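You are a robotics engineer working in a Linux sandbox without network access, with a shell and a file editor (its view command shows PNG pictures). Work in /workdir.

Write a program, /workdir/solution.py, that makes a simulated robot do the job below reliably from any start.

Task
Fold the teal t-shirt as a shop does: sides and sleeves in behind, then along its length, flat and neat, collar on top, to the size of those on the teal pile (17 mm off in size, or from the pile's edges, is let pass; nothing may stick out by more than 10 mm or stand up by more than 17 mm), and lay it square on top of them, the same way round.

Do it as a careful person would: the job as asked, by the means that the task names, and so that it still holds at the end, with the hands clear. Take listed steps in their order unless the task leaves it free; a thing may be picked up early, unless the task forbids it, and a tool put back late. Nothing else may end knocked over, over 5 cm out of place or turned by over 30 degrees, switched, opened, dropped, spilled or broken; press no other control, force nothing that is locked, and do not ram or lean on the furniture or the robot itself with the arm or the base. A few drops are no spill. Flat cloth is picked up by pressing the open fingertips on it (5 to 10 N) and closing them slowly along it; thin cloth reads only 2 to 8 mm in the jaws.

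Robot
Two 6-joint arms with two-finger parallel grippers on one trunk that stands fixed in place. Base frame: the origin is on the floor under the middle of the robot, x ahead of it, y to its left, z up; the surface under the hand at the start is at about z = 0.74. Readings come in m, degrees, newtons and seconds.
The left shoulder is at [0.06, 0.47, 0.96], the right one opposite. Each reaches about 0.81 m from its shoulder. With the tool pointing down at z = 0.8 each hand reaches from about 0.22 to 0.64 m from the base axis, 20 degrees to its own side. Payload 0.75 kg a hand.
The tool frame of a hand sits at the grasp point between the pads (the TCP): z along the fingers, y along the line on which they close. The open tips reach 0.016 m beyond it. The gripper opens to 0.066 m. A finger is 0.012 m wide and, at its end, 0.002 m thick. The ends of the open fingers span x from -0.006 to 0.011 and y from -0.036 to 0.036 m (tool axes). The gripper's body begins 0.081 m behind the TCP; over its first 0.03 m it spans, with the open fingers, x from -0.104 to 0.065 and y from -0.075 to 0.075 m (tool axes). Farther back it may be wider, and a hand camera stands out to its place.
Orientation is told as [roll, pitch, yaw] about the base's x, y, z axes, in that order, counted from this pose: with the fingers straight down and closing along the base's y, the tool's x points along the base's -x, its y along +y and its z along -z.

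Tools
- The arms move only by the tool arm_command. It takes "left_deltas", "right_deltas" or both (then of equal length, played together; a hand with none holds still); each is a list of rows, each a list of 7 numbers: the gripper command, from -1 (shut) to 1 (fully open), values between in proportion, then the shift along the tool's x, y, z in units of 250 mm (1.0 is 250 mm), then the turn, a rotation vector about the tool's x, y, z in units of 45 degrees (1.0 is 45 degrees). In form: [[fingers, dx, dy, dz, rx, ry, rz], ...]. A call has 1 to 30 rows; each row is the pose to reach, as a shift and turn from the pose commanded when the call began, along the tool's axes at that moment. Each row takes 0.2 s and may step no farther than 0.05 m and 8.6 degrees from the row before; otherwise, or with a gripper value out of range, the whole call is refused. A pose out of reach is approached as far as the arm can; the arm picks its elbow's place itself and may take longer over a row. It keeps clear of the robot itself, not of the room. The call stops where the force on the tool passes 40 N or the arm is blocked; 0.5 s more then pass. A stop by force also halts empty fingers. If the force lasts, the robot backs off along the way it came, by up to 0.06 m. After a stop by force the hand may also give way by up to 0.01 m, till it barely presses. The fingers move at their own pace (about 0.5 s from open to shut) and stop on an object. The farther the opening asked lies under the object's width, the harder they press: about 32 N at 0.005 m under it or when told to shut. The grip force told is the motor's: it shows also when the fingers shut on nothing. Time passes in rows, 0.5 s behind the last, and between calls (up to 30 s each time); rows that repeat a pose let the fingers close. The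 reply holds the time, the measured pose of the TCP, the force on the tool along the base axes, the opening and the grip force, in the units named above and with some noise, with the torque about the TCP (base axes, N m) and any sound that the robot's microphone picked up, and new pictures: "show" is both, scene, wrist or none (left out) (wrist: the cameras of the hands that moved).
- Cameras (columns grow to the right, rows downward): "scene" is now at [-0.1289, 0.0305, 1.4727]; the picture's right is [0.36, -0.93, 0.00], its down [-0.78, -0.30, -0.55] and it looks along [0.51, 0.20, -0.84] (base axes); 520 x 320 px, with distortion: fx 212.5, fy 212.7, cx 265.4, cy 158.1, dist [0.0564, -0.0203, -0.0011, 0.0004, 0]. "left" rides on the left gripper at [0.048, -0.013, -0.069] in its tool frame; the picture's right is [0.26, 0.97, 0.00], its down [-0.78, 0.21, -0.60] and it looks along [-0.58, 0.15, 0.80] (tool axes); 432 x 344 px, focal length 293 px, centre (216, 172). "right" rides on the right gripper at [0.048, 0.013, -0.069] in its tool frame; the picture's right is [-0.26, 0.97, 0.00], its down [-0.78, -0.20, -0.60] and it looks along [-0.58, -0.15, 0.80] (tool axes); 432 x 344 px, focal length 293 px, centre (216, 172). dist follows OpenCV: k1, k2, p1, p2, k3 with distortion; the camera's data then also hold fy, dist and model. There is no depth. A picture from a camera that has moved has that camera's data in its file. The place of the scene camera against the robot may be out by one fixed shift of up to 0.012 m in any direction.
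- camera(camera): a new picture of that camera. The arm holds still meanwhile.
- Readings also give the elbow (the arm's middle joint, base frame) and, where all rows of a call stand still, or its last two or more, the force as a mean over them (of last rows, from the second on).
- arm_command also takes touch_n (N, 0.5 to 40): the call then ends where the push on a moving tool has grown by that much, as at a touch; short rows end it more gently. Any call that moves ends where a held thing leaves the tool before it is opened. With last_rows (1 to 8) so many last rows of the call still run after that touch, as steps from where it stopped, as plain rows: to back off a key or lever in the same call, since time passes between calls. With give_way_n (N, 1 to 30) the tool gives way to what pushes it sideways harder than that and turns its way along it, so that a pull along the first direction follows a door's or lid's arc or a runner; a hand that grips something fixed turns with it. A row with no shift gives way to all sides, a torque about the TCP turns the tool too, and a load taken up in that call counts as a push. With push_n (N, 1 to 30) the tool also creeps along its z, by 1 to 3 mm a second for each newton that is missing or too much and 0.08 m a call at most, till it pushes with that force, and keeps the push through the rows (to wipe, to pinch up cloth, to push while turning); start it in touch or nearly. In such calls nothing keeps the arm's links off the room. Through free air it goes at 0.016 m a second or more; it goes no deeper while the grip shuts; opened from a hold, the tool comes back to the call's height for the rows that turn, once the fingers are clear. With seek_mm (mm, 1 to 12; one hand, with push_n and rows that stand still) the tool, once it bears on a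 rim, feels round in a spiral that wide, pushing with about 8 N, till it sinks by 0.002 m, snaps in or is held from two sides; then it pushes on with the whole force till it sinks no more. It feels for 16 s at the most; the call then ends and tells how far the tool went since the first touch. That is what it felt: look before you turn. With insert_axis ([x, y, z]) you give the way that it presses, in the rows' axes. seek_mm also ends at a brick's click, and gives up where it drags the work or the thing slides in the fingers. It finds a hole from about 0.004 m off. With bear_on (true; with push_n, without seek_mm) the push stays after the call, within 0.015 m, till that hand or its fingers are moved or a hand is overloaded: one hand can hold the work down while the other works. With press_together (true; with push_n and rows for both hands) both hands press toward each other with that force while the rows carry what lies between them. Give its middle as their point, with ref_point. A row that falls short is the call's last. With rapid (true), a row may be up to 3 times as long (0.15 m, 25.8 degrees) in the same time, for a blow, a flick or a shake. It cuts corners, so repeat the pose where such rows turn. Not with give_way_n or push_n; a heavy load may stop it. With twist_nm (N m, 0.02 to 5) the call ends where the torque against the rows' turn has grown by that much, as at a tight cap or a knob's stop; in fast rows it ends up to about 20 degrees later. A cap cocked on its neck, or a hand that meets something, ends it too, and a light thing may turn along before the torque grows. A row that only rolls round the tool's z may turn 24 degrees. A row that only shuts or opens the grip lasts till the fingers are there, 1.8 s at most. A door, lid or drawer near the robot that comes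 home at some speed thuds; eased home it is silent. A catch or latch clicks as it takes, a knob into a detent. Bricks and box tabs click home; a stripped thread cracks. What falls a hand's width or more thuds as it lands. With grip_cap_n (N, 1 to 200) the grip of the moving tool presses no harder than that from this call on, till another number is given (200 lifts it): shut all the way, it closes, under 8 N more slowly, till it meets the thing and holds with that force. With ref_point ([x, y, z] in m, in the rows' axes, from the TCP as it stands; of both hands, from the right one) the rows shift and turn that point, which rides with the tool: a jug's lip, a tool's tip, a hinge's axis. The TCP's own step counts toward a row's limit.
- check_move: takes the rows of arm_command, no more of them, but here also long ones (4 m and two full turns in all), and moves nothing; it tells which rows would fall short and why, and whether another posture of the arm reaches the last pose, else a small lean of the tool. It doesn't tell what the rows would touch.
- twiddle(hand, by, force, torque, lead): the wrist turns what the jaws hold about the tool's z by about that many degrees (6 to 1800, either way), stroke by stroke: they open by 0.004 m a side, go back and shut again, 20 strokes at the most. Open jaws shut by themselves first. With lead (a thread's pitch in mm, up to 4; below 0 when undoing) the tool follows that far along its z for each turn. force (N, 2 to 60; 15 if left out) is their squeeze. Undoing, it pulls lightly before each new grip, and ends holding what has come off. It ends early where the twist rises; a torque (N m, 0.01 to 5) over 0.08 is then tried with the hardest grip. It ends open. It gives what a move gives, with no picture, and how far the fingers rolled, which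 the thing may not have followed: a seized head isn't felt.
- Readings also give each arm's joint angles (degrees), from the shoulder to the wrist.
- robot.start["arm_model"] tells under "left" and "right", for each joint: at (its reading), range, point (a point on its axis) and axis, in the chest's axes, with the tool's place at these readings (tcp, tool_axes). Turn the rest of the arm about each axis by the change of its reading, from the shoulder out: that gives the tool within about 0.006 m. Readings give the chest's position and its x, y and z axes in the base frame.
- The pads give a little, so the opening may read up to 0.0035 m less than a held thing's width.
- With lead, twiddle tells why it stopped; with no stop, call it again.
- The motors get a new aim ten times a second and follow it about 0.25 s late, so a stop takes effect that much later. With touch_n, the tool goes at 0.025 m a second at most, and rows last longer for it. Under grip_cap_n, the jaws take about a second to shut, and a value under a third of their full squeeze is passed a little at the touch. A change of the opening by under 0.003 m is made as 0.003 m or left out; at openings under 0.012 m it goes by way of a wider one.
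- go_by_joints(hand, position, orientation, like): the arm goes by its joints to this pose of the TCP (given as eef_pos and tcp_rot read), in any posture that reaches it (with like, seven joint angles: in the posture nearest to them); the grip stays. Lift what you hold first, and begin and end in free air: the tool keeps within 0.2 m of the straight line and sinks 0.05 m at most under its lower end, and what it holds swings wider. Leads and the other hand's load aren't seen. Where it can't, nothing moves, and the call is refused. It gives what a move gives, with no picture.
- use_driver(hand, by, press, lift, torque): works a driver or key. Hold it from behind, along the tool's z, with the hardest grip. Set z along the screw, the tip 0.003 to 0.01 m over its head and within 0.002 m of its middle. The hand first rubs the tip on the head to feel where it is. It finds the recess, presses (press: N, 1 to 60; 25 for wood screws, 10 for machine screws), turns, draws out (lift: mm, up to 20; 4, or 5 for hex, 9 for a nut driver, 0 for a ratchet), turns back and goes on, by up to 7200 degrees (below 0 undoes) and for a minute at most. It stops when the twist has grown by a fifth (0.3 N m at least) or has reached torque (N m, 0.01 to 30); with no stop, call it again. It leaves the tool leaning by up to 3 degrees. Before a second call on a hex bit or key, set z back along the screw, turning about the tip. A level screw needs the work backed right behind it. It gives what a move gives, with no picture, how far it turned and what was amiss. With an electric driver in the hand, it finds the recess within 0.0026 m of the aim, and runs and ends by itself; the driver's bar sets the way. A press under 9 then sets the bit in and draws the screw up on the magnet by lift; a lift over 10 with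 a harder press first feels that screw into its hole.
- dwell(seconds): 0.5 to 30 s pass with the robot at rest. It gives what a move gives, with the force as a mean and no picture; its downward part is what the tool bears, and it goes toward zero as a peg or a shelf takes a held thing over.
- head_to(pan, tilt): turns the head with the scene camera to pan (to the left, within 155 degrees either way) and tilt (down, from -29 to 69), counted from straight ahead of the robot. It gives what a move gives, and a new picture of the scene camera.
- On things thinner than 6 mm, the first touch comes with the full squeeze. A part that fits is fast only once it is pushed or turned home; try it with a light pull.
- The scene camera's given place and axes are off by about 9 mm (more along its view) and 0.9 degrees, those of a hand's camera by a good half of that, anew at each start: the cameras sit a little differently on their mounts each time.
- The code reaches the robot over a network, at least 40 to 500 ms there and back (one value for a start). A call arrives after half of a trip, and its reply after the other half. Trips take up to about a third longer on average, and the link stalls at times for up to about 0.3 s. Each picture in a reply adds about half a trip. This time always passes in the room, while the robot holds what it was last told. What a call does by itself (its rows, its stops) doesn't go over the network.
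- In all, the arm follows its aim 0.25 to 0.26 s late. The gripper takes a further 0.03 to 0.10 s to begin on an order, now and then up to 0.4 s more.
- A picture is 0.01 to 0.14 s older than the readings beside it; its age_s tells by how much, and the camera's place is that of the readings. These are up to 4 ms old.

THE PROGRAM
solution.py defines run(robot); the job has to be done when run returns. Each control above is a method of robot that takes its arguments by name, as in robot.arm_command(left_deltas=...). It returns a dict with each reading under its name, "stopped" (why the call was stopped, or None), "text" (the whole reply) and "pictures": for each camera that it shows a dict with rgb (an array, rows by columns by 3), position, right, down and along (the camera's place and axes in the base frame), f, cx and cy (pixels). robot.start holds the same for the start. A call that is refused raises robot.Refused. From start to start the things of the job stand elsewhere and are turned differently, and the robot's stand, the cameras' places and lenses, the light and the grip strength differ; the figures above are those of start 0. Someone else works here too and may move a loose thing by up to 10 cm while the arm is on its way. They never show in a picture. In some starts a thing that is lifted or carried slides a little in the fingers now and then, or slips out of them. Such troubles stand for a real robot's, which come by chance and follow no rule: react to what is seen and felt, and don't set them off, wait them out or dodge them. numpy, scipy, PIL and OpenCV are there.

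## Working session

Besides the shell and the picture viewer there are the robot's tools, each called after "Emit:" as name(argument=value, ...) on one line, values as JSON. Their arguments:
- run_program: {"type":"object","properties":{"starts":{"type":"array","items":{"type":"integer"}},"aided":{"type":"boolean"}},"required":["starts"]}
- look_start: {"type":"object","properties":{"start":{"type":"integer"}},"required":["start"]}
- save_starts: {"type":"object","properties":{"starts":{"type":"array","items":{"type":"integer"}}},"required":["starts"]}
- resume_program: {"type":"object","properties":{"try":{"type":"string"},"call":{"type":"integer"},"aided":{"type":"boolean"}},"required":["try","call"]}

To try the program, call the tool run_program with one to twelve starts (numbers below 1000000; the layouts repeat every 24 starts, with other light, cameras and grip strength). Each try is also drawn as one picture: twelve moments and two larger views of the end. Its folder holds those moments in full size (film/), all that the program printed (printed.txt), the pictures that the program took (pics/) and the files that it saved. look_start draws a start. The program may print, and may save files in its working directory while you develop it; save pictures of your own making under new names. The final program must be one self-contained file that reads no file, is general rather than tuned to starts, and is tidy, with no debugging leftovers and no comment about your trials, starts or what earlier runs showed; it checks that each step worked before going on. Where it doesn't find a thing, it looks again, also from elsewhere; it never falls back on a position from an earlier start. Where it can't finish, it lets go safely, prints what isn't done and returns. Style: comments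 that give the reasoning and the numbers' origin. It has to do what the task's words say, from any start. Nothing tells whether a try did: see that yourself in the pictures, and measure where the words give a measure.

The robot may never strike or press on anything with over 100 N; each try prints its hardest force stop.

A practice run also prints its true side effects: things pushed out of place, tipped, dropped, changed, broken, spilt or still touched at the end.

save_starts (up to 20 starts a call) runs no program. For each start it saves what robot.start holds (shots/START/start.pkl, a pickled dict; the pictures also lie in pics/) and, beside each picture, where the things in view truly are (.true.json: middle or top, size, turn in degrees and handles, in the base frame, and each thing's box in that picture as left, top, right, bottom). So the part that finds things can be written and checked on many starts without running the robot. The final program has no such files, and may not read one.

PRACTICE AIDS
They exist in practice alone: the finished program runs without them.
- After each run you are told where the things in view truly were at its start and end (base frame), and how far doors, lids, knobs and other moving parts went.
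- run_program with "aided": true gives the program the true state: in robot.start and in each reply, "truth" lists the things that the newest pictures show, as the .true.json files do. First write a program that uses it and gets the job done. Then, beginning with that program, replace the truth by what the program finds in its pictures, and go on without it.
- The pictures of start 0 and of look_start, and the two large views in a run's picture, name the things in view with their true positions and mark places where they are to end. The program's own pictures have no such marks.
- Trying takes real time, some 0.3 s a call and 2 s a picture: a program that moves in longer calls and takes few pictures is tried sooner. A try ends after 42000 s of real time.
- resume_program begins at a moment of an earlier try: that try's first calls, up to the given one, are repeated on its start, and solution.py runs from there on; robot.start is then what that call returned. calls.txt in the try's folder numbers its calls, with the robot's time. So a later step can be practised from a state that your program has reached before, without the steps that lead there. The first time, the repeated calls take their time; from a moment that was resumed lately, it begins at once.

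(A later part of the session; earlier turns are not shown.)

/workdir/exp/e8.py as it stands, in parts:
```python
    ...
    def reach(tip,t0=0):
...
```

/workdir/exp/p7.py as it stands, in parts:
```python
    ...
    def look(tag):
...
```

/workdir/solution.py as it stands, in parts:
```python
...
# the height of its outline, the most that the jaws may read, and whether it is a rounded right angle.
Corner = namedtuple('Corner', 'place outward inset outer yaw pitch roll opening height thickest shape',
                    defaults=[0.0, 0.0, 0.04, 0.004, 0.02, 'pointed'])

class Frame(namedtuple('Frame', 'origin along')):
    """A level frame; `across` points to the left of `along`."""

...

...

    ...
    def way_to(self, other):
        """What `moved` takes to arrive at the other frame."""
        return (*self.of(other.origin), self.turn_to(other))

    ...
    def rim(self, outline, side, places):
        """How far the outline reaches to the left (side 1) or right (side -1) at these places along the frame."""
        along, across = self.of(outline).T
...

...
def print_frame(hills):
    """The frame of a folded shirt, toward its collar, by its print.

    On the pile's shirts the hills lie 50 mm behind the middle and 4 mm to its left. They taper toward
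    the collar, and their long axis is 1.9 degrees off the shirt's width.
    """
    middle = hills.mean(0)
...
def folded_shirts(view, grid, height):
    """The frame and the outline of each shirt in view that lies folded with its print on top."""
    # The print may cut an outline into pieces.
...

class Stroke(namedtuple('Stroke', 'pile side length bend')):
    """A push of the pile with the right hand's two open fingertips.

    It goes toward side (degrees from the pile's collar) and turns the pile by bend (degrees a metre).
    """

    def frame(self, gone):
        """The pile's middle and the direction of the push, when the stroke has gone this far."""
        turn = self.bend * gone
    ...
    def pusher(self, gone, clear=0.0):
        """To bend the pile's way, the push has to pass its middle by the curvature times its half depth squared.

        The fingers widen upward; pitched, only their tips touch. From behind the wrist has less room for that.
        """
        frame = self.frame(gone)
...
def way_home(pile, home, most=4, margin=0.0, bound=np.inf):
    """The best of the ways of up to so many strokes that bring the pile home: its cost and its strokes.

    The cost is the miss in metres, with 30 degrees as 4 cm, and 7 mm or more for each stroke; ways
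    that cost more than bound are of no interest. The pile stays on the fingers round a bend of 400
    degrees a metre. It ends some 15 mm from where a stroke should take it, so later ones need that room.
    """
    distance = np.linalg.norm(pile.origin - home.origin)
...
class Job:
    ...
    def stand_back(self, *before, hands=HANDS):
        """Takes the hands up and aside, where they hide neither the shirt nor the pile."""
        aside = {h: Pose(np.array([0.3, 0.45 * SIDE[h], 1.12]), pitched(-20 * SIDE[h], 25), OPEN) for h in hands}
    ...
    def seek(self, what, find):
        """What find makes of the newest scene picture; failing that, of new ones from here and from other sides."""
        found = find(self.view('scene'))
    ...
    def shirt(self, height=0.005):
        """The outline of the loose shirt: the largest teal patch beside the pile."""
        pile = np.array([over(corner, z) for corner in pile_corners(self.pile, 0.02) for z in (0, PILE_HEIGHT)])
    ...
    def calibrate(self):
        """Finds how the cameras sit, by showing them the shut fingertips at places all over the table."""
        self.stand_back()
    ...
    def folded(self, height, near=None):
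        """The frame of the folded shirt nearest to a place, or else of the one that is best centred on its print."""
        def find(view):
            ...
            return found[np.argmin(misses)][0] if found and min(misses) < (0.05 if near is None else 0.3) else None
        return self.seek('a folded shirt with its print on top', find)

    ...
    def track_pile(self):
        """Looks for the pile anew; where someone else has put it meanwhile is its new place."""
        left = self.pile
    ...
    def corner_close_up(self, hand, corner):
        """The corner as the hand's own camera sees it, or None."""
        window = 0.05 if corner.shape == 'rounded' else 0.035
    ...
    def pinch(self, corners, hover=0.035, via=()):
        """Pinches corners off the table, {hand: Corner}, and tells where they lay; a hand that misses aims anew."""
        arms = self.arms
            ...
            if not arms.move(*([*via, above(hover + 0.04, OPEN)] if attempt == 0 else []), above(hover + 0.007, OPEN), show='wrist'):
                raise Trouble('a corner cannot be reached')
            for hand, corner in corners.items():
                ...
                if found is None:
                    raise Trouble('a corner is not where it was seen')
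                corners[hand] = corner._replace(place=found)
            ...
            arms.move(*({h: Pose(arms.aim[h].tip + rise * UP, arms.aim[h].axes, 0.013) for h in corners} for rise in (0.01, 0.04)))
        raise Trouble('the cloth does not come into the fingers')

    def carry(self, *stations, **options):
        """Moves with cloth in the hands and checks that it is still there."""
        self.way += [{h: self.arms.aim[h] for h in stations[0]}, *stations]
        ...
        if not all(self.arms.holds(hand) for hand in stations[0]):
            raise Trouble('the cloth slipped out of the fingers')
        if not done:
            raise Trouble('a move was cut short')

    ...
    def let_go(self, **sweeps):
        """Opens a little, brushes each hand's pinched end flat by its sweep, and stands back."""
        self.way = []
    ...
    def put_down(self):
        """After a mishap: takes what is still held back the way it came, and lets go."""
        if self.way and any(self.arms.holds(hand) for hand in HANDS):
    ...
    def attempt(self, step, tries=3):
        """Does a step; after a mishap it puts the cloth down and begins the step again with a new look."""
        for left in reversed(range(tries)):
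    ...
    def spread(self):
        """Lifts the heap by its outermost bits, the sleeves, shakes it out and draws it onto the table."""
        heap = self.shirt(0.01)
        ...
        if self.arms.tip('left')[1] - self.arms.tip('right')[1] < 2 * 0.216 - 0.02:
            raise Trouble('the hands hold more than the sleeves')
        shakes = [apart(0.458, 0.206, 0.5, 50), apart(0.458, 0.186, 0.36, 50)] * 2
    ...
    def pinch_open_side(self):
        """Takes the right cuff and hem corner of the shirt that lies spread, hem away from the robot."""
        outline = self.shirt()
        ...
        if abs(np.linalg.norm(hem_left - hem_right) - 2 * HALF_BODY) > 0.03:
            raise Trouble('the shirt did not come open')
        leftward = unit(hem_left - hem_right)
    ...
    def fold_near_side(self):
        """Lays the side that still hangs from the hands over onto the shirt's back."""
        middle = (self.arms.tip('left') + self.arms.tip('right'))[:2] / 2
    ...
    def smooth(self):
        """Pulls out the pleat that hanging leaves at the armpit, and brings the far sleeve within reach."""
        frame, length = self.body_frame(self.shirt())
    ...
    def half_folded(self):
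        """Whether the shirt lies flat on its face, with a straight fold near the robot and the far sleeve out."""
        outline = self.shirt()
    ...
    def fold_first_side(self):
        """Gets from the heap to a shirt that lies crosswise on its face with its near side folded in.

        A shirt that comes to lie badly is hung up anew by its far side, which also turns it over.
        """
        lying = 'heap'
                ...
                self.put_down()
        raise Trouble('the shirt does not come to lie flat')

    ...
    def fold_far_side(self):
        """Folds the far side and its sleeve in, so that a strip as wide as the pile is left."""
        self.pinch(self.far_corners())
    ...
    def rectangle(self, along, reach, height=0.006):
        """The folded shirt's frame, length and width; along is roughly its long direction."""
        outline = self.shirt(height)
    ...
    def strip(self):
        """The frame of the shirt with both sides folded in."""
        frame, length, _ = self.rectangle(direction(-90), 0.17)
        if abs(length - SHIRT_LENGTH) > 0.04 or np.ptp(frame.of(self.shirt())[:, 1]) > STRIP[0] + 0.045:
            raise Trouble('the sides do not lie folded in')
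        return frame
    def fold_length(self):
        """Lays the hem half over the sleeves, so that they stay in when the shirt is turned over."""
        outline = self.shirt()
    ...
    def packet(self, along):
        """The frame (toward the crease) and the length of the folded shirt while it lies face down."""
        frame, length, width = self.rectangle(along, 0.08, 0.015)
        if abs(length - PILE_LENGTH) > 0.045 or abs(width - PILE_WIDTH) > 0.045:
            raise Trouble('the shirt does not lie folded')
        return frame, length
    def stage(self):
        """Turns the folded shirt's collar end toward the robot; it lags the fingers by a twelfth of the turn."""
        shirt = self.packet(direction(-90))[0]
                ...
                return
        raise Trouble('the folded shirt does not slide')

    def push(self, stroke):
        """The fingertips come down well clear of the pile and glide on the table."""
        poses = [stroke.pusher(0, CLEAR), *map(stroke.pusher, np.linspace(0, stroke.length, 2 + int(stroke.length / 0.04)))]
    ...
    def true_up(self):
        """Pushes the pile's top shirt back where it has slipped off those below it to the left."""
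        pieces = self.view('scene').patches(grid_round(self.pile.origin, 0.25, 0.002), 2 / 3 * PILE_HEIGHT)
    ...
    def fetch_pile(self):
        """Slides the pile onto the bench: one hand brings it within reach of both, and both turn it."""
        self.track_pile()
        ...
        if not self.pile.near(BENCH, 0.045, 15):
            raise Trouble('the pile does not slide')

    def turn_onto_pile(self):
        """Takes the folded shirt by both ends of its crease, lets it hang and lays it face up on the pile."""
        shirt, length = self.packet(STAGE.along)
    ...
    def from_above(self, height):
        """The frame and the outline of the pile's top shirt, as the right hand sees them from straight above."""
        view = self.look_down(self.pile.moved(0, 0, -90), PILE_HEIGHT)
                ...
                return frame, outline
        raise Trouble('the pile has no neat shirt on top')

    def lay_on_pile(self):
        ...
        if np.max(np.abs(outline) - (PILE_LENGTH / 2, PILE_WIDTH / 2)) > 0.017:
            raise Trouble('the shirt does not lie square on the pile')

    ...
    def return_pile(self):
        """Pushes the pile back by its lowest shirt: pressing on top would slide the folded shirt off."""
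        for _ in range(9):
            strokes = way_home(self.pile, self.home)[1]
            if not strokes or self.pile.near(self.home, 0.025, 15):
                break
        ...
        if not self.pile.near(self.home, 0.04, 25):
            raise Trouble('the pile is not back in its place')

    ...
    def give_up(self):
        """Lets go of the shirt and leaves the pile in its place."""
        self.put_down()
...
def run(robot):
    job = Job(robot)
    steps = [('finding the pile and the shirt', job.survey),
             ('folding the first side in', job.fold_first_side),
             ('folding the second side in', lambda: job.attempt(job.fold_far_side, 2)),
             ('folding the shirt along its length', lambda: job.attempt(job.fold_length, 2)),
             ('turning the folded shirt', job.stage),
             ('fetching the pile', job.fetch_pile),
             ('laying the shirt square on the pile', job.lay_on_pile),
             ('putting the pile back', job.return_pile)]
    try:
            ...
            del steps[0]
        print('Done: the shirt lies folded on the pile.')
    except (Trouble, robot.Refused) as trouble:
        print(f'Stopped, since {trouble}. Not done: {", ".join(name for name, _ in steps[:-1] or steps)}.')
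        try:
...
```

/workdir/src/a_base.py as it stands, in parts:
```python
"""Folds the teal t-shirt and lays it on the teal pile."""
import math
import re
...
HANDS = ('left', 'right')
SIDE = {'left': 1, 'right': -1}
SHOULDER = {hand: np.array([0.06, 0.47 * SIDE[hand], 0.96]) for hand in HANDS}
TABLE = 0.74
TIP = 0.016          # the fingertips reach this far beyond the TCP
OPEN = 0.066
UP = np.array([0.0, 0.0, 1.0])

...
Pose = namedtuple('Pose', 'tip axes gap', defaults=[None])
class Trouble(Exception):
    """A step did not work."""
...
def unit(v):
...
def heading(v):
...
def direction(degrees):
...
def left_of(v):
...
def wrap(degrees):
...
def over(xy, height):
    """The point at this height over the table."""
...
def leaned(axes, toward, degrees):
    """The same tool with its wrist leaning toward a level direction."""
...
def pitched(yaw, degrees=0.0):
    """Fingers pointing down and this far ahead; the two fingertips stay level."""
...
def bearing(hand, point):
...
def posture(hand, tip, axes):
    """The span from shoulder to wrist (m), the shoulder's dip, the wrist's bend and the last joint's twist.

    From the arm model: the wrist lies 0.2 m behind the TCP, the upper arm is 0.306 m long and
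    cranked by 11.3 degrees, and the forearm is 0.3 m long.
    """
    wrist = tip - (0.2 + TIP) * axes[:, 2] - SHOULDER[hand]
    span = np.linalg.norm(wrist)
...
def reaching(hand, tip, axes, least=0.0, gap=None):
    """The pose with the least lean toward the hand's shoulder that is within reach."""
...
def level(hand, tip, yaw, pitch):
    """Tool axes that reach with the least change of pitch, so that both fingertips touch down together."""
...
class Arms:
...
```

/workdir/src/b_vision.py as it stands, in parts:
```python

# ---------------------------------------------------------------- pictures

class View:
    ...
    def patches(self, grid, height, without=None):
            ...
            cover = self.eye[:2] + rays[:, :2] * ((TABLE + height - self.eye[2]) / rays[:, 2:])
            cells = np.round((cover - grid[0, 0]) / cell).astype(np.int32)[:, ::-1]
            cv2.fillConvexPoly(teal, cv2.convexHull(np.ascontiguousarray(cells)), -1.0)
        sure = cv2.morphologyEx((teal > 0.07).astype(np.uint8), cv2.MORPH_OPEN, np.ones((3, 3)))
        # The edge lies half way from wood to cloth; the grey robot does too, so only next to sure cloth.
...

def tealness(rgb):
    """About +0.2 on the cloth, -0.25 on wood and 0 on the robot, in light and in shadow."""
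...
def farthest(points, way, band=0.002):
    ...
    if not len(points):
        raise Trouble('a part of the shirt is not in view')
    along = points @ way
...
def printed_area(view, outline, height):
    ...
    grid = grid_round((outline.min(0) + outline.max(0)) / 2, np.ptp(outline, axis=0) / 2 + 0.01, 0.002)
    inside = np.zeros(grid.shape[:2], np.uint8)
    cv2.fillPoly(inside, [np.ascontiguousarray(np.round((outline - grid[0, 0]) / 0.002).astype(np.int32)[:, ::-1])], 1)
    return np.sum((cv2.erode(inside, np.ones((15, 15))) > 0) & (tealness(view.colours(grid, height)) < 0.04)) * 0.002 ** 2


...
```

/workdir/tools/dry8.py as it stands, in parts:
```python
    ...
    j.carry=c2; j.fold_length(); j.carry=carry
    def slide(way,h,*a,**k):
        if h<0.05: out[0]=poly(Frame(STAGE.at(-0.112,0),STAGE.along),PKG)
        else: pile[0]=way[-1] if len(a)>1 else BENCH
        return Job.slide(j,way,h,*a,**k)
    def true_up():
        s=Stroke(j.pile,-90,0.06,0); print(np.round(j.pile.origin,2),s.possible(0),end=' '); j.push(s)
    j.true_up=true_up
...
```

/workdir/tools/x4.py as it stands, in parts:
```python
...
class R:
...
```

View /tmp/z5.png

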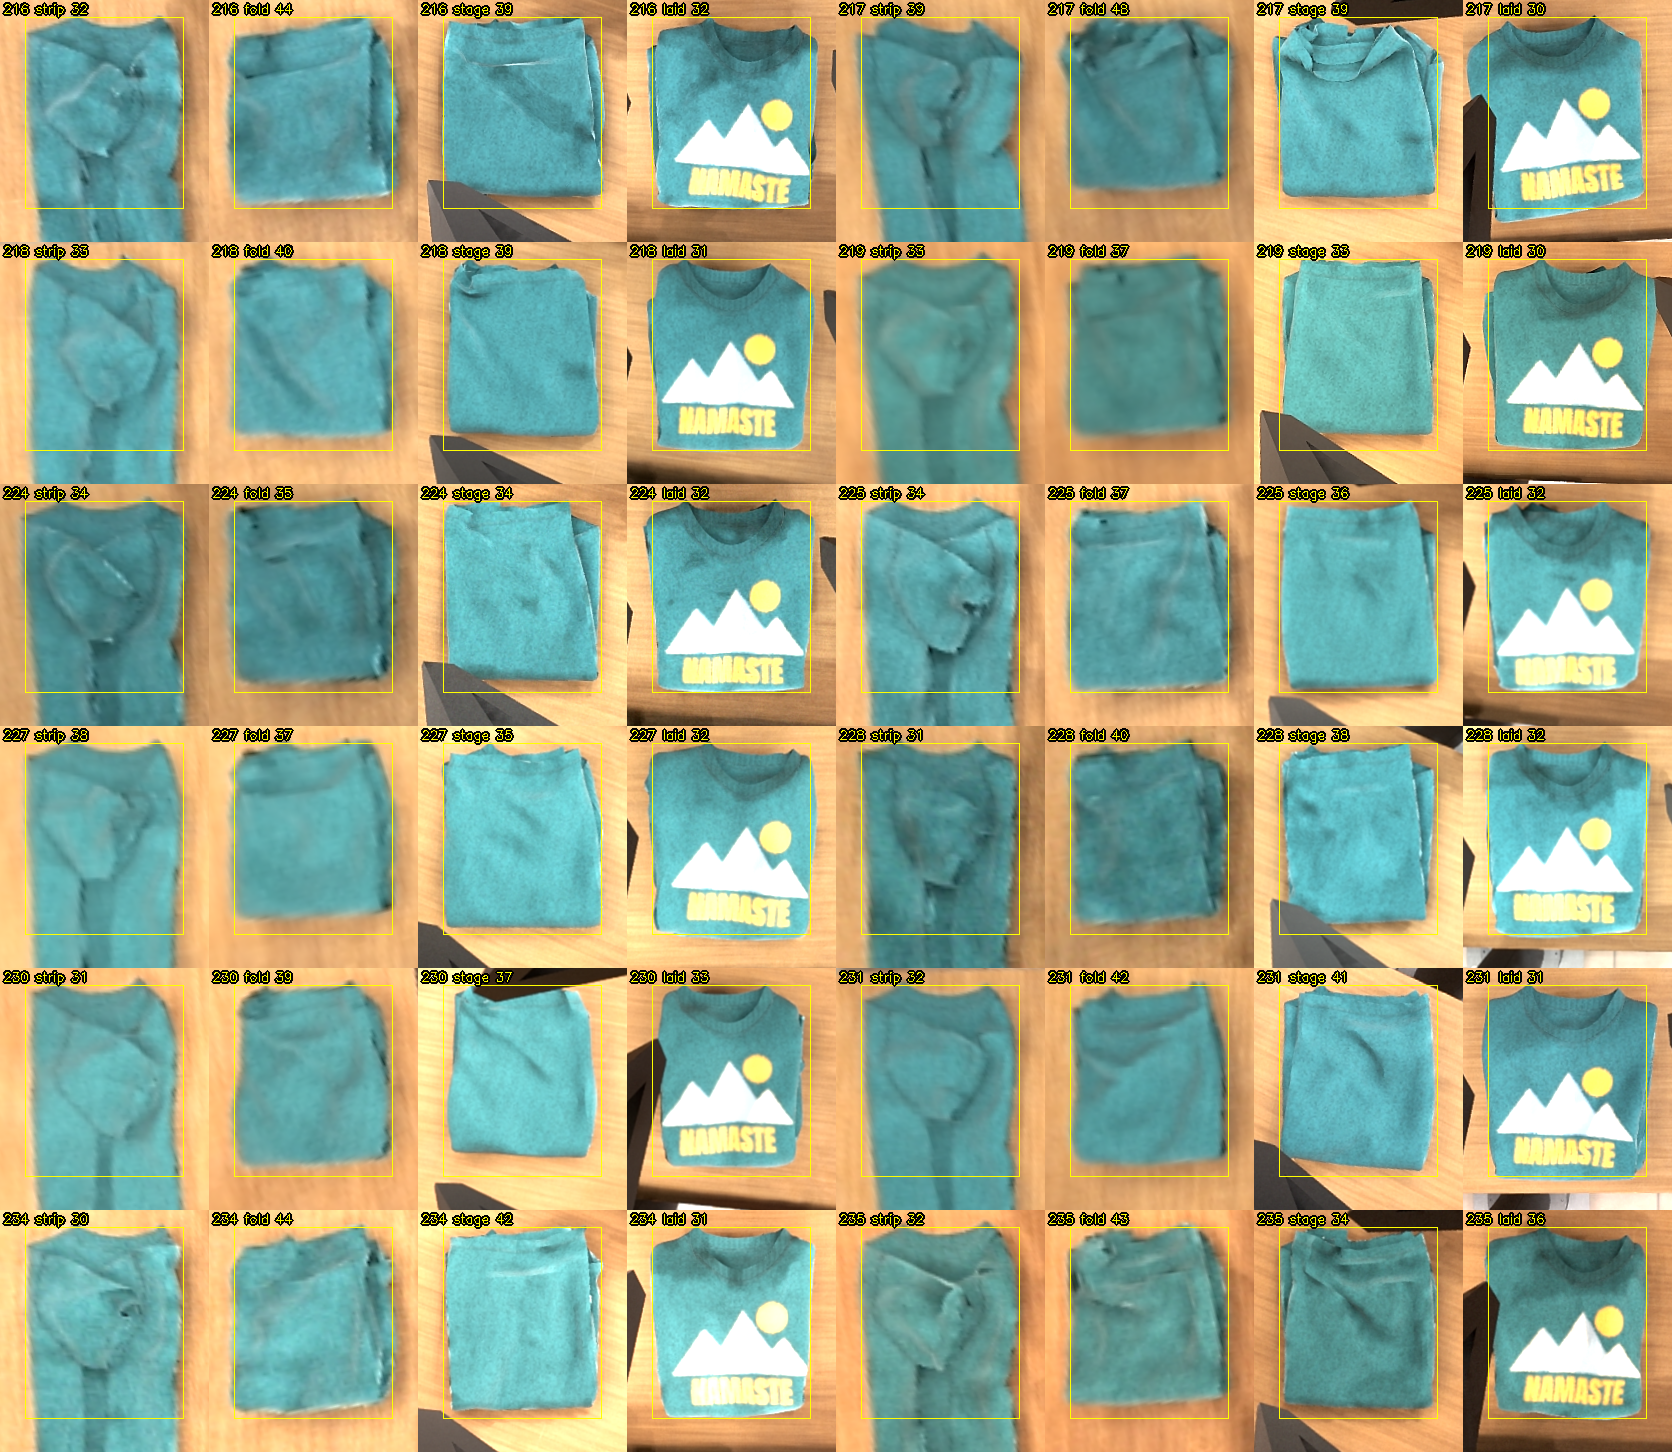

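```bash
cd /workdir && cp -r src src_old87 && awk 'length>120{n++} END{print n}' src/a_base.py src/b_vision.py src/c_job.py && awk 'length>120{print FILENAME": "FNR": "length}' src/a_base.py src/b_vision.py; python3 -m pyflakes --version; python3 -m pycodestyle --version; ls runs/087_start216 runs/087_start216/pics | head -30; head -5 runs/087_start216/calls.txt
```

```text
40
src/b_vision.py: 95: 122
runs/087_start216:
calls.txt
film
film.png
home.pkl
log.pkl
log.txt
pics
printed.txt
solution.py
state.pkl

runs/087_start216/pics:
000_left.json
000_left.png
000_right.json
000_right.png
000_scene.json
000_scene.png
001_scene.json
001_scene.png
002_scene.json
002_scene.png
003_left.json
003_left.png
003_right.json
003_right.png
003_scene.json
003_scene.png
004_left.json
1 2.6 s arm_command
2 4.0 s head_to
3 7.0 s arm_command
4 9.0 s arm_command
5 11.0 s arm_command
python3.13: No module named pyflakes
python3.13: No module named pycodestyle
```

```bash
cd /workdir && cat > src/c_job.py <<'EOF'

# ---------------------------------------------------------------- places and sizes

# The goods' sizes: a shirt of the pile, the pile of three, and the loose shirt when it lies flat.
PILE_WIDTH, PILE_LENGTH, PILE_HEIGHT = 0.189, 0.229, 0.062
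HALF_BODY, SHIRT_LENGTH = 0.1625, 0.44
# The folds, each at the cuffs and at the hem. They are round, and relax by some 20 mm in all when the
# shirt is turned over. The strip tapers, so that its hem half will lie hidden under its collar half.
NEAR_FOLD = 0.093, 0.082        # from the shirt's middle
STRIP = 0.165, 0.14             # from the near fold to the far one
HEM_SHORT = 0.016               # the hem ends this far short of the collar's tips
# Where the hands let go, from the pile's near end (along, across, turn): the crease bulges 33 mm
# behind the fingertips, and the shirt, which is thicker at one side, settles a little to the right.
LAY = 0.033, 0.003, 1.5
NEAREST = 0.222                 # low, upright fingers meet the robot's body at x = 0.21
CLEAR = 0.045                   # twice what the fingertips may lie from where they are read and seen
HEAD = -15, 47                  # pan and tilt that take in all that the arms reach
TABLE_GRID = grid_round((0.56, -0.2), (0.36, 0.65), 0.002)
# The right hand's camera in its tool frame, from the robot's description.
RIGHT_CAMERA = np.array([0.048, 0.013, -0.069])
RIGHT_CAMERA_AXES = np.array([[-0.26, 0.97, 0.0], [-0.78, -0.2, -0.6], [-0.58, -0.15, 0.8]])

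# A corner to pinch: where the scene camera sees it, the direction in which it is the outermost bit,
# the way from it to the middle of the grip, the direction of the outer finger, how the hand stands,
# its opening, the height of the outline, the most that the jaws may read, and the corner's shape.
Corner = namedtuple('Corner', 'place outward inset outer yaw pitch roll opening height thickest shape',
                    defaults=[0.0, 0.0, 0.04, 0.004, 0.02, 'pointed'])


class Frame(namedtuple('Frame', 'origin along')):
    """A level frame; `across` points to the left of `along`."""

    @property
    def across(self):
        return left_of(self.along)

    def at(self, along, across):
        return self.origin + along * self.along + across * self.across

    def of(self, points):
        return (np.asarray(points)[..., :2] - self.origin) @ np.column_stack([self.along, self.across])

    def turn_to(self, other):
        return wrap(heading(other.along) - heading(self.along))

    def way_to(self, other):
        """What `moved` takes to arrive at the other frame."""
        return (*self.of(other.origin), self.turn_to(other))

    def near(self, other, distance, degrees):
        return np.linalg.norm(self.origin - other.origin) < distance and abs(self.turn_to(other)) < degrees

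    def moved(self, along, across=0.0, turn=0.0):
        return Frame(self.at(along, across), direction(heading(self.along) + turn))

    def toward(self, other, share):
        return Frame(self.origin + (other.origin - self.origin) * share,
                     direction(heading(self.along) + self.turn_to(other) * share))

    def rim(self, outline, side, places):
        """How far the outline reaches to the left (side 1) or right (side -1) at these places along the frame."""
        along, across = self.of(outline).T
        return np.array([np.max(side * across[np.abs(along - place) < 0.005], initial=0.0) for place in places])


# Side by side where both hands reach them: the folded shirt before it is turned over, and the pile.
STAGE = Frame(np.array([0.36, 0.1]), direction(-15))
BENCH = Frame(np.array([0.375, -0.19]), direction(0))


# ---------------------------------------------------------------- the pile

def print_frame(hills):
    """The frame of a folded shirt, toward its collar, by its print.

    On the pile's shirts the hills lie 50 mm behind the middle and 4 mm to its left. They taper toward
    the collar, and their long axis is 1.9 degrees off the shirt's width.
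    """
    middle = hills.mean(0)
    up = np.linalg.svd(hills - middle, full_matrices=False)[2][1]
    along = direction(heading(up * np.sign(np.sum(((hills - middle) @ up) ** 3))) + 1.9)
    return Frame(middle, along).moved(0.05, -0.004)


def folded_shirts(view, grid, height):
    """The frame and the outline of each shirt in view that lies folded with its print on top."""
    # The print may cut an outline into pieces.
    pieces = [piece for piece in view.patches(grid, height) if area(piece) > 0.002]
    outlines = [np.concatenate([other for other in pieces if np.linalg.norm(other.mean(0) - piece.mean(0)) < 0.17])
                for piece in pieces]
    return [(print_frame(hills), outline) for outline in outlines if area(outline) > 0.015
            for hills in white_hills(view, outline, height)]


def pile_corners(pile, margin=0.0):
    return np.array([pile.at(end * (PILE_LENGTH / 2 + margin), side * (PILE_WIDTH / 2 + margin))
                     for end in (-1, 1) for side in (-1, 1)])


class Stroke(namedtuple('Stroke', 'pile side length bend')):
    """A push of the pile with the right hand's two open fingertips.

    It goes toward side (degrees from the pile's collar) and turns the pile by bend (degrees a metre).
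    """

    def frame(self, gone):
        """The pile's middle and the direction of the push, when the stroke has gone this far."""
        turn = self.bend * gone
        return self.pile.moved(0, 0, self.side + turn / 2).moved(gone, 0, turn / 2)

    def end(self):
        return self.frame(self.length).moved(0, 0, -self.side)

    def pusher(self, gone, clear=0.0):
        """To bend the pile's way, the push has to pass its middle by the curvature times its half depth squared.

        The fingers widen upward; pitched, only their tips touch. From behind the wrist has less room for that.
        """
        frame = self.frame(gone)
        depth, pitch = (PILE_WIDTH / 2, 26) if self.side else (PILE_LENGTH / 2, 18)
        place = frame.at(-depth - clear, -depth ** 2 * math.radians(self.bend))
        return Pose(over(place, 0.018), pitched(heading(frame.along), pitch))

    def possible(self, margin):
        """Within reach, over the table (its near edge lies at x < 0.225) and clear of the robot.

        The wrist meets the robot's body at x = 0.21; that body ends at y = -0.7.
        """
        for gone, clear in (0, CLEAR), (0, 0), (self.length, 0):
            tip, axes, _ = self.pusher(gone, clear)
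            span, _, bend, turn = posture('right', tip, axes)
            if min(0.625 + clear - span, tip[0] - 0.245, max(tip[0] - WRIST * axes[0, 2] - 0.21, -0.7 - tip[1]),
                   0.002 * (126 - bend), 0.002 * (172 - abs(turn))) < margin:
                return False
        return True


def way_home(pile, home, most=4, margin=0.0, bound=np.inf):
    """The best of the ways of up to so many strokes that bring the pile home: its cost and its strokes.

    The cost is the miss in metres, with 30 degrees as 4 cm, and 7 mm or more for each stroke; ways
    that cost more than bound are of no interest. The pile stays on the fingers round a bend of 400
    degrees a metre. It ends some 15 mm from where a stroke should take it, so later ones need that room.
    """
    distance = np.linalg.norm(pile.origin - home.origin)
    best = math.hypot(distance, pile.turn_to(home) * 0.04 / 30), []
    if not most or max(0.007 * math.ceil(distance / 0.24), distance - 0.24 * most) > min(bound, best[0]):
        return best
    for side in -90, 0, 90:
        ahead = pile.moved(0, 0, side).of(home.origin)[0]
        lengths = {min(distance, longest) for longest in (0.24, 0.14, 0.07)[:most] if ahead > 0.02}
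        if not margin and abs(ahead) < 0.07:
            lengths |= {0.05, 0.1}      # to turn the pile, the first stroke may also take it beyond home
        for length in sorted(lengths, reverse=True):
            for turn in 0, -13, 13, -26, 26, -39, 39:
                stroke = Stroke(pile, side, length, turn / length)
                price = 0.007 + 0.004 * (stroke.bend / 400) ** 2
                if abs(stroke.bend) < 400 and stroke.possible(margin):
                    cost, rest = way_home(stroke.end(), home, most - 1, 0.015, min(bound, best[0]) - price)
                    if cost + price < best[0]:
                        best = cost + price, [stroke, *rest]
    return best


# ---------------------------------------------------------------- the job

class Job:
    def __init__(self, robot):
        self.robot = robot
        self.arms = Arms(robot)
        self.correction = {camera: np.zeros(6) for camera in ('scene', *HANDS)}
        self.pile = self.home = None
        self.laid = None        # once the shirt lies on the pile: the way from the frame of its print to the pile's
        self.way = []           # the stations through which the cloth was carried since it was pinched

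    # ---- looking

    def view(self, camera):
        return View(self.arms.reading['pictures'][camera], self.correction[camera])

    def look_down(self, frame, height):
        """The right hand's view from straight above; from 0.4 m, a folded shirt fits between the open fingers."""
        aimed = np.column_stack([np.append(frame.along, 0), np.append(-frame.across, 0), -UP])
        axes = aimed @ Rotation.from_matrix(RIGHT_CAMERA_AXES).as_matrix()
        station = {'right': Pose(over(frame.origin, height + 0.4) - axes @ (RIGHT_CAMERA - TIP * UP), axes, OPEN)}
        self.arms.move(station, station)
        self.arms.move(self.against_trail(station), show='wrist')
        return self.view('right')

    def stand_back(self, *before, hands=HANDS):
        """Takes the hands up and aside, where they hide neither the shirt nor the pile."""
        aside = {h: Pose(np.array([0.3, 0.45 * SIDE[h], 1.12]), pitched(-20 * SIDE[h], 25), OPEN) for h in hands}
        if self.arms.move(*before, aside, show='scene'):
            return
        for hand in hands:
            self.arms.free(hand, aside[hand])
        self.arms.move(aside, show='scene')

    def turn_head(self, pan=0, tilt=0):
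        self.arms.reading = self.robot.head_to(pan=HEAD[0] + pan, tilt=HEAD[1] + tilt)
        return self.view('scene')

    def seek(self, what, find):
        """What find makes of the newest scene picture; failing that, of new ones from here and from other sides."""
        found = find(self.view('scene'))
        for pan, tilt in (0, 0), (-25, 0), (25, 5), (-45, -10), (0, 15):
            if found is not None:
                break
            found = find(self.turn_head(pan, tilt))
            self.turn_head()
        if found is None:
            raise Trouble(what + ' is not in view')
        return found

    def shirt(self, height=0.005):
        """The outline of the loose shirt: the largest teal patch beside the pile."""
        pile = np.array([over(corner, z) for corner in pile_corners(self.pile, 0.02) for z in (0, PILE_HEIGHT)])
        return self.seek('the shirt', lambda view: next(
            (patch for patch in view.patches(TABLE_GRID, height, pile) if area(patch) > 0.008), None))

    def calibrate(self):
        """Finds how the cameras sit, by showing them the shut fingertips at places all over the table."""
        self.stand_back()
        empty = self.turn_head()
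        tips, pixels, close_ups = [], [], {hand: [] for hand in HANDS}
        for places in (((0.27, 0.22), (0.27, -0.15)), ((0.42, 0.2), (0.45, -0.2)), ((0.58, 0.15), (0.6, -0.2)),
                       ((0.55, 0.03), (0.66, -0.42)), ((0.27, 0.05), (0.6, -0.6))):
            station = {h: reaching(h, over(place, 0.12), pitched(-70 * SIDE[h], 30), gap=0.0)
                       for h, place in zip(HANDS, places)}
            self.arms.move(station, station, show='both')
            for hand in HANDS:
                close_ups[hand].append(self.arms.reading['pictures'][hand])
                pixel = fingertip_pixel(self.view('scene'), empty, self.arms.pose(hand))
                if pixel is not None:
                    tips.append(visible_tip(self.arms.pose(hand)))
                    pixels.append(pixel)
        if tips:
            self.correction['scene'] = scene_correction(empty.picture, np.array(tips), np.array(pixels))
        for hand in HANDS:
            self.correction[hand] = wrist_correction(close_ups[hand], self.arms.pose(hand))
        self.stand_back()

    def folded(self, height, near=None):
        """The frame of the folded shirt nearest to a place, or else of the one that is best centred on its print."""
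        def find(view):
            found = folded_shirts(view, TABLE_GRID, height)
            misses = [np.linalg.norm(frame.origin - (outline.mean(0) if near is None else near))
                      for frame, outline in found]
            return found[np.argmin(misses)][0] if found and min(misses) < (0.05 if near is None else 0.3) else None
        return self.seek('a folded shirt with its print on top', find)

    def find_pile(self, near=None):
        """The print lies 3 mm under the pile's highest point, and 26 mm over it on the freshly folded shirt."""
        if self.laid is None:
            self.pile = self.folded(PILE_HEIGHT - 0.003, near)
        else:
            self.pile = self.folded(PILE_HEIGHT + 0.026, near).moved(*self.laid)

    def track_pile(self):
        """Looks for the pile anew; where someone else has put it meanwhile is its new place."""
        before = self.pile
        self.find_pile(before.origin)
        if not self.pile.near(before, 0.015, 8):
            self.home = Frame(self.home.origin + self.pile.origin - before.origin,
                              direction(heading(self.home.along) + before.turn_to(self.pile)))

    def corner_close_up(self, hand, corner):
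        """The corner as the hand's own camera sees it, or None."""
        window = 0.05 if corner.shape == 'rounded' else 0.035
        patches = self.view(hand).patches(grid_round(corner.place, 0.07, 0.001), corner.height)
        if corner.shape == 'rounded':
            # The pile may stand close by: only the patch that the corner belongs to counts.
            inside = tuple(corner.place - 0.03 * corner.outward)
            patches = sorted(patches, key=lambda p: cv2.pointPolygonTest(p.astype(np.float32), inside, True))[-1:]
        near = [p[np.linalg.norm(p - corner.place, axis=1) < window] for p in patches]
        if not any(len(p) for p in near):
            return None
        near = np.concatenate(near)
        if corner.shape == 'rounded':
            sides = [direction(heading(corner.outward) + turn) for turn in (-45, 45)]
            found = sum((near @ side).max() * side for side in sides)
        else:
            # A rolled-up cuff ends bluntly: take the middle of that end.
            found = farthest(near, corner.outward, 0.008 if corner.shape == 'rolled' else 0.002)
        return found if np.linalg.norm(found - corner.place) < window - 0.004 else None

    def body_frame(self, outline):
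        """The frame of the crosswise shirt, by its far side seam, with the origin at the collar; and its length."""
        hem = farthest(outline, direction(-45))
        point, normal = edge(outline, AHEAD, hem + [0, 0.11], 0.09)
        frame = Frame(point - HALF_BODY * normal, -left_of(normal))
        ends = frame.of(outline)[:, 0]
        return frame.moved(ends.min()), np.ptp(ends)

    def near_fold_frame(self):
        """The crosswise shirt's outline, and a frame in the middle of its near fold that points to the hem."""
        outline = self.shirt()
        point, normal = edge(outline, -AHEAD, (outline.min(0) + outline.max(0)) / 2, 0.18)
        return outline, Frame(point, left_of(normal))

    def rectangle(self, along, reach, height=0.006):
        """The folded shirt's frame, length and width; along is roughly its long direction."""
        outline = self.shirt(height)
        (left, left_normal), (right, right_normal) = (edge(outline, side * left_of(along), outline.mean(0), reach)
                                                      for side in (1, -1))
        frame = Frame((left + right) / 2, -left_of(unit(left_normal - right_normal)))
        ends = frame.of(outline)[:, 0]
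        return frame.moved((ends.min() + ends.max()) / 2), np.ptp(ends), (left - right) @ frame.across

    def half_folded(self):
        """Whether the shirt lies flat on its face, with a straight fold near the robot and the far sleeve out."""
        outline = self.shirt()
        frame, length = self.body_frame(outline)
        cuff = frame.of(farthest(outline, unit(frame.across - 0.35 * frame.along)))
        fold = frame.rim(outline, -1, np.arange(0.02, 0.41, 0.02))
        # On the flat shirt the cuff lies 0.11 m from the collar's tips and 0.245 m from the middle.
        return (abs(length - SHIRT_LENGTH) < 0.02 and np.linalg.norm(cuff - (0.11, 0.245)) < 0.045
                and 0.03 < fold.min() and fold.max() < 0.115 and fold[-8:].mean() > NEAR_FOLD[1] - 0.028
                and printed_area(self.view('scene'), outline, 0.005) < 0.001)

    def strip(self):
        """The frame of the shirt with both sides folded in."""
        frame, length, _ = self.rectangle(direction(-90), 0.17)
        if abs(length - SHIRT_LENGTH) > 0.04 or np.ptp(frame.of(self.shirt())[:, 1]) > STRIP[0] + 0.05:
            raise Trouble('the sides do not lie folded in')
        return frame

    def packet(self, along):
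        """The frame (toward the crease) and the length of the folded shirt while it lies face down."""
        frame, length, width = self.rectangle(along, 0.08, 0.015)
        if abs(length - PILE_LENGTH) > 0.045 or abs(width - PILE_WIDTH) > 0.045:
            raise Trouble('the shirt does not lie folded')
        return frame, length

    def from_above(self, height):
        """The frame and the outline of the pile's top shirt, as the right hand sees them from straight above."""
        for aside in 0, 0.02, -0.02:
            view = self.look_down(self.pile.moved(0, aside, -90), PILE_HEIGHT)
            self.stand_back(hands=('right',))
            for frame, outline in folded_shirts(view, grid_round(self.pile.origin, 0.18, 0.001), height):
                if frame.near(self.pile, 0.08, 20):
                    return frame, outline
        raise Trouble('the pile has no neat shirt on top')

    # ---- handling

    def pinch(self, corners, hover=0.035, via=()):
        """Pinches corners off the table, {hand: Corner}, and tells where they lay; a hand that misses aims anew."""
        arms = self.arms
        corners, places = dict(corners), {}
        self.way = []

        def grip_axes(hand, place):
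            """The hand rolls outward, so that the outer finger gets under the cloth's edge; each try rolls anew."""
            corner = corners[hand]
            axes = level(hand, over(place, 0.002), corner.yaw, corner.pitch)
            return leaned(axes, corner.outer, corner.roll + (0, 4, -3, 7)[tried])

        def above(height):
            return {h: Pose(over(c.place + c.inset, height), grip_axes(h, c.place + c.inset), OPEN)
                    for h, c in corners.items()}
        for tried in range(4):
            approach = [] if tried else [*via, above(hover + 0.04)]
            if not arms.move(*approach, above(hover + 0.007), show='wrist'):
                raise Trouble('a corner cannot be reached')
            for hand, corner in corners.items():
                places[hand] = self.corner_close_up(hand, corner)
                if places[hand] is None:
                    raise Trouble('a corner is not where it was seen')
                corners[hand] = corner._replace(place=places[hand])
            # The soft joints trail their aim by millimetres: take that out on the way down, twice.
            for height in 0.024, 0.011:
                station = {}
                for hand, corner in corners.items():
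                    aim = over(corner.place + corner.inset, height) - self.trail(hand)
                    axes = grip_axes(hand, aim[:2])
                    # Pressing goes on along the fingers, by about 8 mm.
                    station[hand] = Pose(aim - np.append(0.008 * axes[:2, 2], 0), axes, corner.opening)
                if not arms.move(station):
                    raise Trouble('a corner cannot be reached')
            # Press with 6 to 8 N, then close along the table; a hair's shift in each row keeps it to its 0.2 s.
            closing = [{h: Pose(p.tip + 0.0006 * (i % 2 == 0) * p.axes[:, 0], p.axes, share * p.gap)
                        for h, p in station.items()} for i, share in enumerate((0.6, 0.2, 0, 0, 0))]
            arms.move(*[station] * 5, *closing, push_n=min(6 + tried, 8), show='both')
            for hand, corner in list(corners.items()):
                if not arms.holds(hand) or arms.gap(hand) < 0.0008:
                    corners[hand] = corner._replace(inset=corner.inset - 0.003 * corner.outer)
                elif arms.gap(hand) > corner.thickest and tried < 2:
                    corners[hand] = corner._replace(inset=corner.inset + 0.004 * corner.outer)
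                else:
                    del corners[hand]
            if not corners:
                return places
            # Opening wide on the table would drag the cloth along.
            arms.move(*({h: Pose(arms.aim[h].tip + rise * UP, arms.aim[h].axes, 0.013) for h in corners}
                        for rise in (0.01, 0.04)))
        raise Trouble('the cloth does not come into the fingers')

    def carry(self, *stations, **options):
        """Moves with cloth in the hands and checks that it is still there."""
        self.way += [{h: self.arms.aim[h] for h in stations[0]}, *stations]
        done = self.arms.move(*stations, **options)
        if not all(self.arms.holds(hand) for hand in stations[0]):
            raise Trouble('the cloth slipped out of the fingers')
        if not done:
            raise Trouble('a move was cut short')

    def trail(self, hand):
        """How far the soft joints now trail their aim; a tenth is left, so as not to overshoot."""
        return 0.9 * (self.arms.tip(hand) - self.arms.aim[hand].tip)

    def against_trail(self, station):
        return {h: reaching(h, p.tip - self.trail(h), p.axes, gap=p.gap) for h, p in station.items()}

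    def let_go(self, **sweeps):
        """Opens a little, brushes each hand's pinched end flat by its sweep, and stands back."""
        self.way = []
        held = dict(self.arms.aim)

        def off(share, rise, gap=None, aside=0.0):
            shifts = {h: np.append(sweeps.get(h, np.zeros(2)) * share + [0, aside * SIDE[h]], rise) for h in held}
            return {h: reaching(h, p.tip + shifts[h], p.axes, gap=gap) for h, p in held.items()}
        self.stand_back(off(0, 0.001, 0.012), off(0.5, 0.002, 0.025), off(1, 0.004), off(1, 0.07),
                        off(1, 0.14, aside=0.06))

    def press(self, stations, push, step, retrace=False):
        """Presses the fingertips down, slides them through the stations, and lifts them off there or at the first."""
        def raised(station, rise):
            return {h: reaching(h, p.tip + rise * UP, p.axes, gap=p.gap) for h, p in station.items()}
        first = stations[0]
        # Hands come and go at the height of the pile with the shirt on it and 5 cm more.
        high = max(0.09, TABLE + 0.15 - min(p.tip[2] for p in first.values()))
        done = (self.arms.move(raised(first, high), first)
                and self.arms.move(*[first] * 9, *stations[1:], stations[-1], step=step, push_n=push, show='both'))
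        if retrace and done:
            way_out = [*(raised(station, 0.015) for station in stations[-2::-1]), raised(first, high)]
        else:
            way_out = [raised({h: self.arms.aim[h] for h in first}, rise) for rise in (0.03, high)]
        self.stand_back(*way_out, hands=tuple(first))

    def slide(self, start, goal, height, push, hands=HANDS, skew=0, part=0.012):
        """Presses shut fingers on a thing and slides it from one frame to another.

        Two hands stand side by side, askew by this angle. They lean apart to clear each other, so
        pressing brings their tips together; parting them by as much keeps cloth taut.
        """
        pair = len(hands) - 1
        stations = []
        for share in np.linspace(0, 1, 6):
            frame, half = start.toward(goal, share).moved(0, 0, skew), 0.065 + part * min(1, 2.5 * share)
            stations.append({h: reaching(h, over(frame.at(0, pair * SIDE[h] * half), height),
                                         pitched(heading(frame.along)), 18 * pair, 0.0) for h in hands})
        self.press(stations, push, 0.03)

    def drag_pile(self, goal):
        """Under 10 N from above the pile's loose shirts hold together; they would part under much less."""
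        self.slide(self.pile, goal, PILE_HEIGHT + 0.012, 10, ('right',))
        self.find_pile(goal.origin)

    def push_pile(self, stroke):
        """The fingertips come down well clear of the pile and glide on the table."""
        poses = [stroke.pusher(0, CLEAR),
                 *map(stroke.pusher, np.linspace(0, stroke.length, 2 + int(stroke.length / 0.04)))]
        self.press([{'right': reaching('right', p.tip, p.axes, gap=OPEN)} for p in poses], 2, 0.015, retrace=True)
        self.find_pile(stroke.end().origin)

    def put_down(self):
        """After a mishap: takes what is still held back the way it came, and lets go."""
        if self.way and any(self.arms.holds(hand) for hand in HANDS):
            reached = np.argmin([sum(np.linalg.norm(p.tip - self.arms.tip(h)) for h, p in station.items())
                                 for station in self.way])
            self.arms.move(*({h: reaching(h, p.tip + 0.02 * UP, p.axes) for h, p in station.items()}
                             for station in self.way[reached::-1]), step=0.035)
        self.let_go()

    def attempt(self, step, tries=3):
        """Does a step; after a mishap it puts the cloth down and begins the step again with a new look."""
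        for left in reversed(range(tries)):
            try:
                self.track_pile()
                return step()
            except Trouble:
                self.put_down()
                if not left:
                    raise

    # ---- from the heap to the first fold

    def survey(self):
        """Finds the pile, and slides it aside where it stands in the way of the hem, which will reach y = -0.22."""
        self.calibrate()
        self.find_pile()
        self.home = self.pile
        overlap = pile_corners(self.pile)[:, 1].max() + 0.22
        if overlap > 0:
            self.drag_pile(Frame(self.pile.origin - [0, overlap + 0.015], self.pile.along))

    def spread(self):
        """Lifts the heap by its outermost bits, the sleeves, shakes it out and draws it onto the table."""
        heap = self.shirt(0.01)
        corners = {}
        # The right hand bites less deep, since a corner of the hem lies 40 mm inside that sleeve's end.
        for hand, way, inset, opening in ('left', 140, 0.018, 0.055), ('right', -100, 0.014, 0.046):
            place = farthest(heap, direction(way))
            inward = unit(heap.mean(0) - place)
            corners[hand] = Corner(place, direction(way), inset * inward, -inward, bearing(hand, place),
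                                   pitch=14, opening=opening)
        self.pinch(corners, hover=0.06)

        def apart(half, height, pitch=50, yaw=50, middle=(0.458, 0.0), turn=0):
            return {h: reaching(h, over(middle + SIDE[h] * half * direction(90 + turn), height),
                                pitched(turn - SIDE[h] * yaw, pitch)) for h in HANDS}
        # Held by its cuffs, the shirt is taut at 0.216 m to each side.
        off = {h: Pose(self.arms.tip(h) + [0, 0.01 * SIDE[h], 0.09], self.arms.aim[h].axes) for h in HANDS}
        self.carry(off, apart(0.18, 0.42), apart(0.216, 0.42))
        if self.arms.tip('left')[1] - self.arms.tip('right')[1] < 2 * 0.216 - 0.02:
            raise Trouble('the hands hold more than the sleeves')
        shakes = [apart(0.206, 0.5), apart(0.186, 0.36)] * 2
        self.carry(*shakes, apart(0.206, 0.42), apart(0.216, 0.42), step=0.149, turn=25, rapid=True)
        # Aslant, so that the right cuff ends within reach of the left hand and the hem within that of the right one.
        self.carry(apart(0.214, 0.33, 58, 35, (0.66, 0.0), -15), apart(0.218, 0.055, 20, 50, (0.432, 0.06), -15),
                   apart(0.219, 0.017, 15, 50, (0.359, 0.079), -15))
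        self.let_go()

    def pinch_open_side(self):
        """Takes the right cuff and hem corner of the shirt that lies spread, hem away from the robot."""
        outline = self.shirt()
        hem_left, hem_right = farthest(outline, direction(28)), farthest(outline, direction(-52))
        if abs(np.linalg.norm(hem_left - hem_right) - 2 * HALF_BODY) > 0.03:
            raise Trouble('the shirt did not come open')
        leftward = unit(hem_left - hem_right)
        ahead = -left_of(leftward)
        # The sleeve points away from a place by the armpit.
        outward = unit(farthest(outline, -leftward) - (hem_right - 0.22 * ahead + 0.05 * leftward))
        cuff = farthest(outline, outward)
        self.pinch({'left': Corner(cuff, outward, -0.003 * outward, outward, bearing('left', cuff), pitch=14, roll=7,
                                   opening=0.034, height=0.008, thickest=0.0045, shape='rolled'),
                    'right': Corner(hem_right, unit(ahead - leftward), 0.007 * leftward - 0.014 * ahead, -leftward, 20)},
                   via=[{'left': reaching('left', over((0.30, 0.0), 0.16), pitched(-60), 15),
                         'right': reaching('right', over((0.52, -0.2), 0.16), pitched(25), 15)}])
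        self.carry({h: Pose(self.arms.tip(h) + 0.055 * UP, self.arms.aim[h].axes) for h in HANDS},
                   {'left': reaching('left', over((0.31, 0.03), 0.24), pitched(-66), 25),
                    'right': reaching('right', over((0.56, -0.14), 0.18), pitched(0), 25)}, step=0.045)

    def pinch_far_side(self):
        """Takes the far cuff and hem corner of the shirt that lies crosswise, collar to the left."""
        outline, frame = self.near_fold_frame()
        along, across, yaw = frame.along, frame.across, heading(frame.along)
        to_cuff, to_hem = unit(across - 0.35 * along), unit(across + along)
        cuff, hem = farthest(outline, to_cuff), farthest(outline[frame.of(outline)[:, 0] > 0.1], to_hem)
        self.pinch({'left': Corner(cuff, to_cuff, -0.006 * to_cuff, to_cuff, yaw + 20, roll=3, opening=0.034,
                                   thickest=0.0045),
                    'right': Corner(hem, to_hem, -0.007 * across - 0.014 * along, across, yaw, roll=2)})

    def lay_crosswise(self):
        """Hangs the shirt by one side's cuff and hem corner and draws it across the table, toward the robot."""
        def hanging(x, y, height, lean, hem_lower, hem_ahead=0.0, span=0.285):
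            half = math.sqrt(span ** 2 - hem_lower ** 2) / 2
            return {'left': reaching('left', over((x, y + half), height), pitched(-75), lean),
                    'right': reaching('right', over((x + hem_ahead, y - half), height - hem_lower), pitched(-60), lean)}
        # The cuff lies 83 mm farther out than the hem, so it hangs straight with the hem that much lower.
        self.carry(hanging(0.46, 0.01, 0.4, 25, 0.083, 0.03), hanging(0.5, 0.01, 0.52, 45, 0.083), step=0.045)
        # Tilted toward the collar, it lets shoulders that still lie over the back fall open. The lower
        # cuff hangs 0.49 m below the hand, and must not touch the table until it is farthest out.
        self.carry(hanging(0.5, 0.01, 0.51, 45, 0.04), hanging(0.695, 0.02, 0.505, 70, 0.04),
                   hanging(0.7, 0.02, 0.46, 70, 0.04), step=0.042)
        self.carry(hanging(0.507, 0.015, 0.32, 25, 0.045, 0.025, 0.3), hanging(0.28, 0.01, 0.19, 0, 0.072, 0.025, 0.32),
                   step=0.04, show='scene')

    def fold_near_side(self):
        """Lays the side that still hangs from the hands over onto the shirt's back."""
        middle = (self.arms.tip('left') + self.arms.tip('right'))[:2] / 2
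        point, normal = edge(self.shirt(), AHEAD, middle + [0.22, -0.06], 0.08)
        frame = Frame(point - HALF_BODY * normal, -left_of(normal))
        frame = frame.moved(frame.of(middle)[0])
        # The grips lie 20 mm inside the cloth's edges, and 0.315 m apart along the shirt.
        (fold, hem_fold), cuff, hem = NEAR_FOLD, 0.225, 0.142
        slant = (fold - hem_fold) / 0.22

        def sides(at_cuff, at_hem, lean=0):
            """Each hand's place is given across the shirt and over the table."""
            hem_at = np.maximum(frame.at(0.1575 - slant * (at_hem[0] + hem), at_hem[0]), (NEAREST, -np.inf))
            return {'left': reaching('left', over(frame.at(-0.1575, at_cuff[0]), at_cuff[1]), pitched(-90)),
                    'right': reaching('right', over(hem_at, at_hem[1]), leaned(pitched(-80), frame.across, lean))}
        # The hem is first drawn out nearly flat: any slack in it would fold twice.
        self.carry(sides((-fold - 0.03, cuff - fold - 0.003), (-hem + 0.015, 0.04)),
                   sides((-fold - 0.015, cuff - fold), (-hem_fold - 0.005, hem - hem_fold + 0.012)),
                   sides((-fold + 0.04, 0.8 * (cuff - fold)), (-hem_fold + 0.025, hem - hem_fold), 7),
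                   sides((cuff - 2 * fold, 0.016), (hem - 2 * hem_fold, 0.016), 16), step=0.03, show='both')
        self.let_go(left=0.012 * frame.across, right=0.018 * frame.across)

    def smooth(self):
        """Pulls out the pleat that hanging leaves at the armpit, and brings the far sleeve within reach."""
        frame, length = self.body_frame(self.shirt())
        goal = Frame(np.array([0.388, 0.36]), direction(-92))

        # A pull off the middle would bend the shirt. At the collar, the bare back lies between the
        # neckline, 20 mm from the tips, and the folded sleeve, 55 mm from them.
        def pressed(frame, length):
            return {'left': Pose(over(frame.at(0.036, 0.01), 0.014), pitched(-50), 0.0),
                    'right': Pose(over(frame.at(length - 0.06, 0.012), 0.014), pitched(50), 0.0)}
        # The soft arms take up 25 mm of the pull.
        self.press([pressed(frame, length), pressed(goal, SHIRT_LENGTH + 0.025)], 6, 0.015)

    def fold_first_side(self):
        """Gets from the heap to a shirt that lies crosswise on its face with its near side folded in.

        A shirt that comes to lie badly is hung up anew by its far side, which also turns it over.
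        """
        crosswise = False
        for _ in range(5):
            try:
                if crosswise:
                    self.attempt(self.pinch_far_side)
                    self.carry({h: reaching(h, self.arms.tip(h) + [-0.03, 0, 0.12], self.arms.aim[h].axes)
                                for h in HANDS})
                else:
                    self.attempt(self.spread)
                    self.attempt(self.pinch_open_side, 2)
                self.lay_crosswise()
                self.fold_near_side()
                self.smooth()
                crosswise = True
                if self.half_folded():
                    return
            except Trouble:
                crosswise = False
                self.put_down()
        raise Trouble('the shirt does not come to lie flat')

    # ---- the other folds

    def fold_far_side(self):
        """Folds the far side and its sleeve in, so that a strip as wide as the pile is left."""
        self.pinch_far_side()
        _, frame = self.near_fold_frame()
        along, across, yaw = frame.along, frame.across, heading(frame.along)
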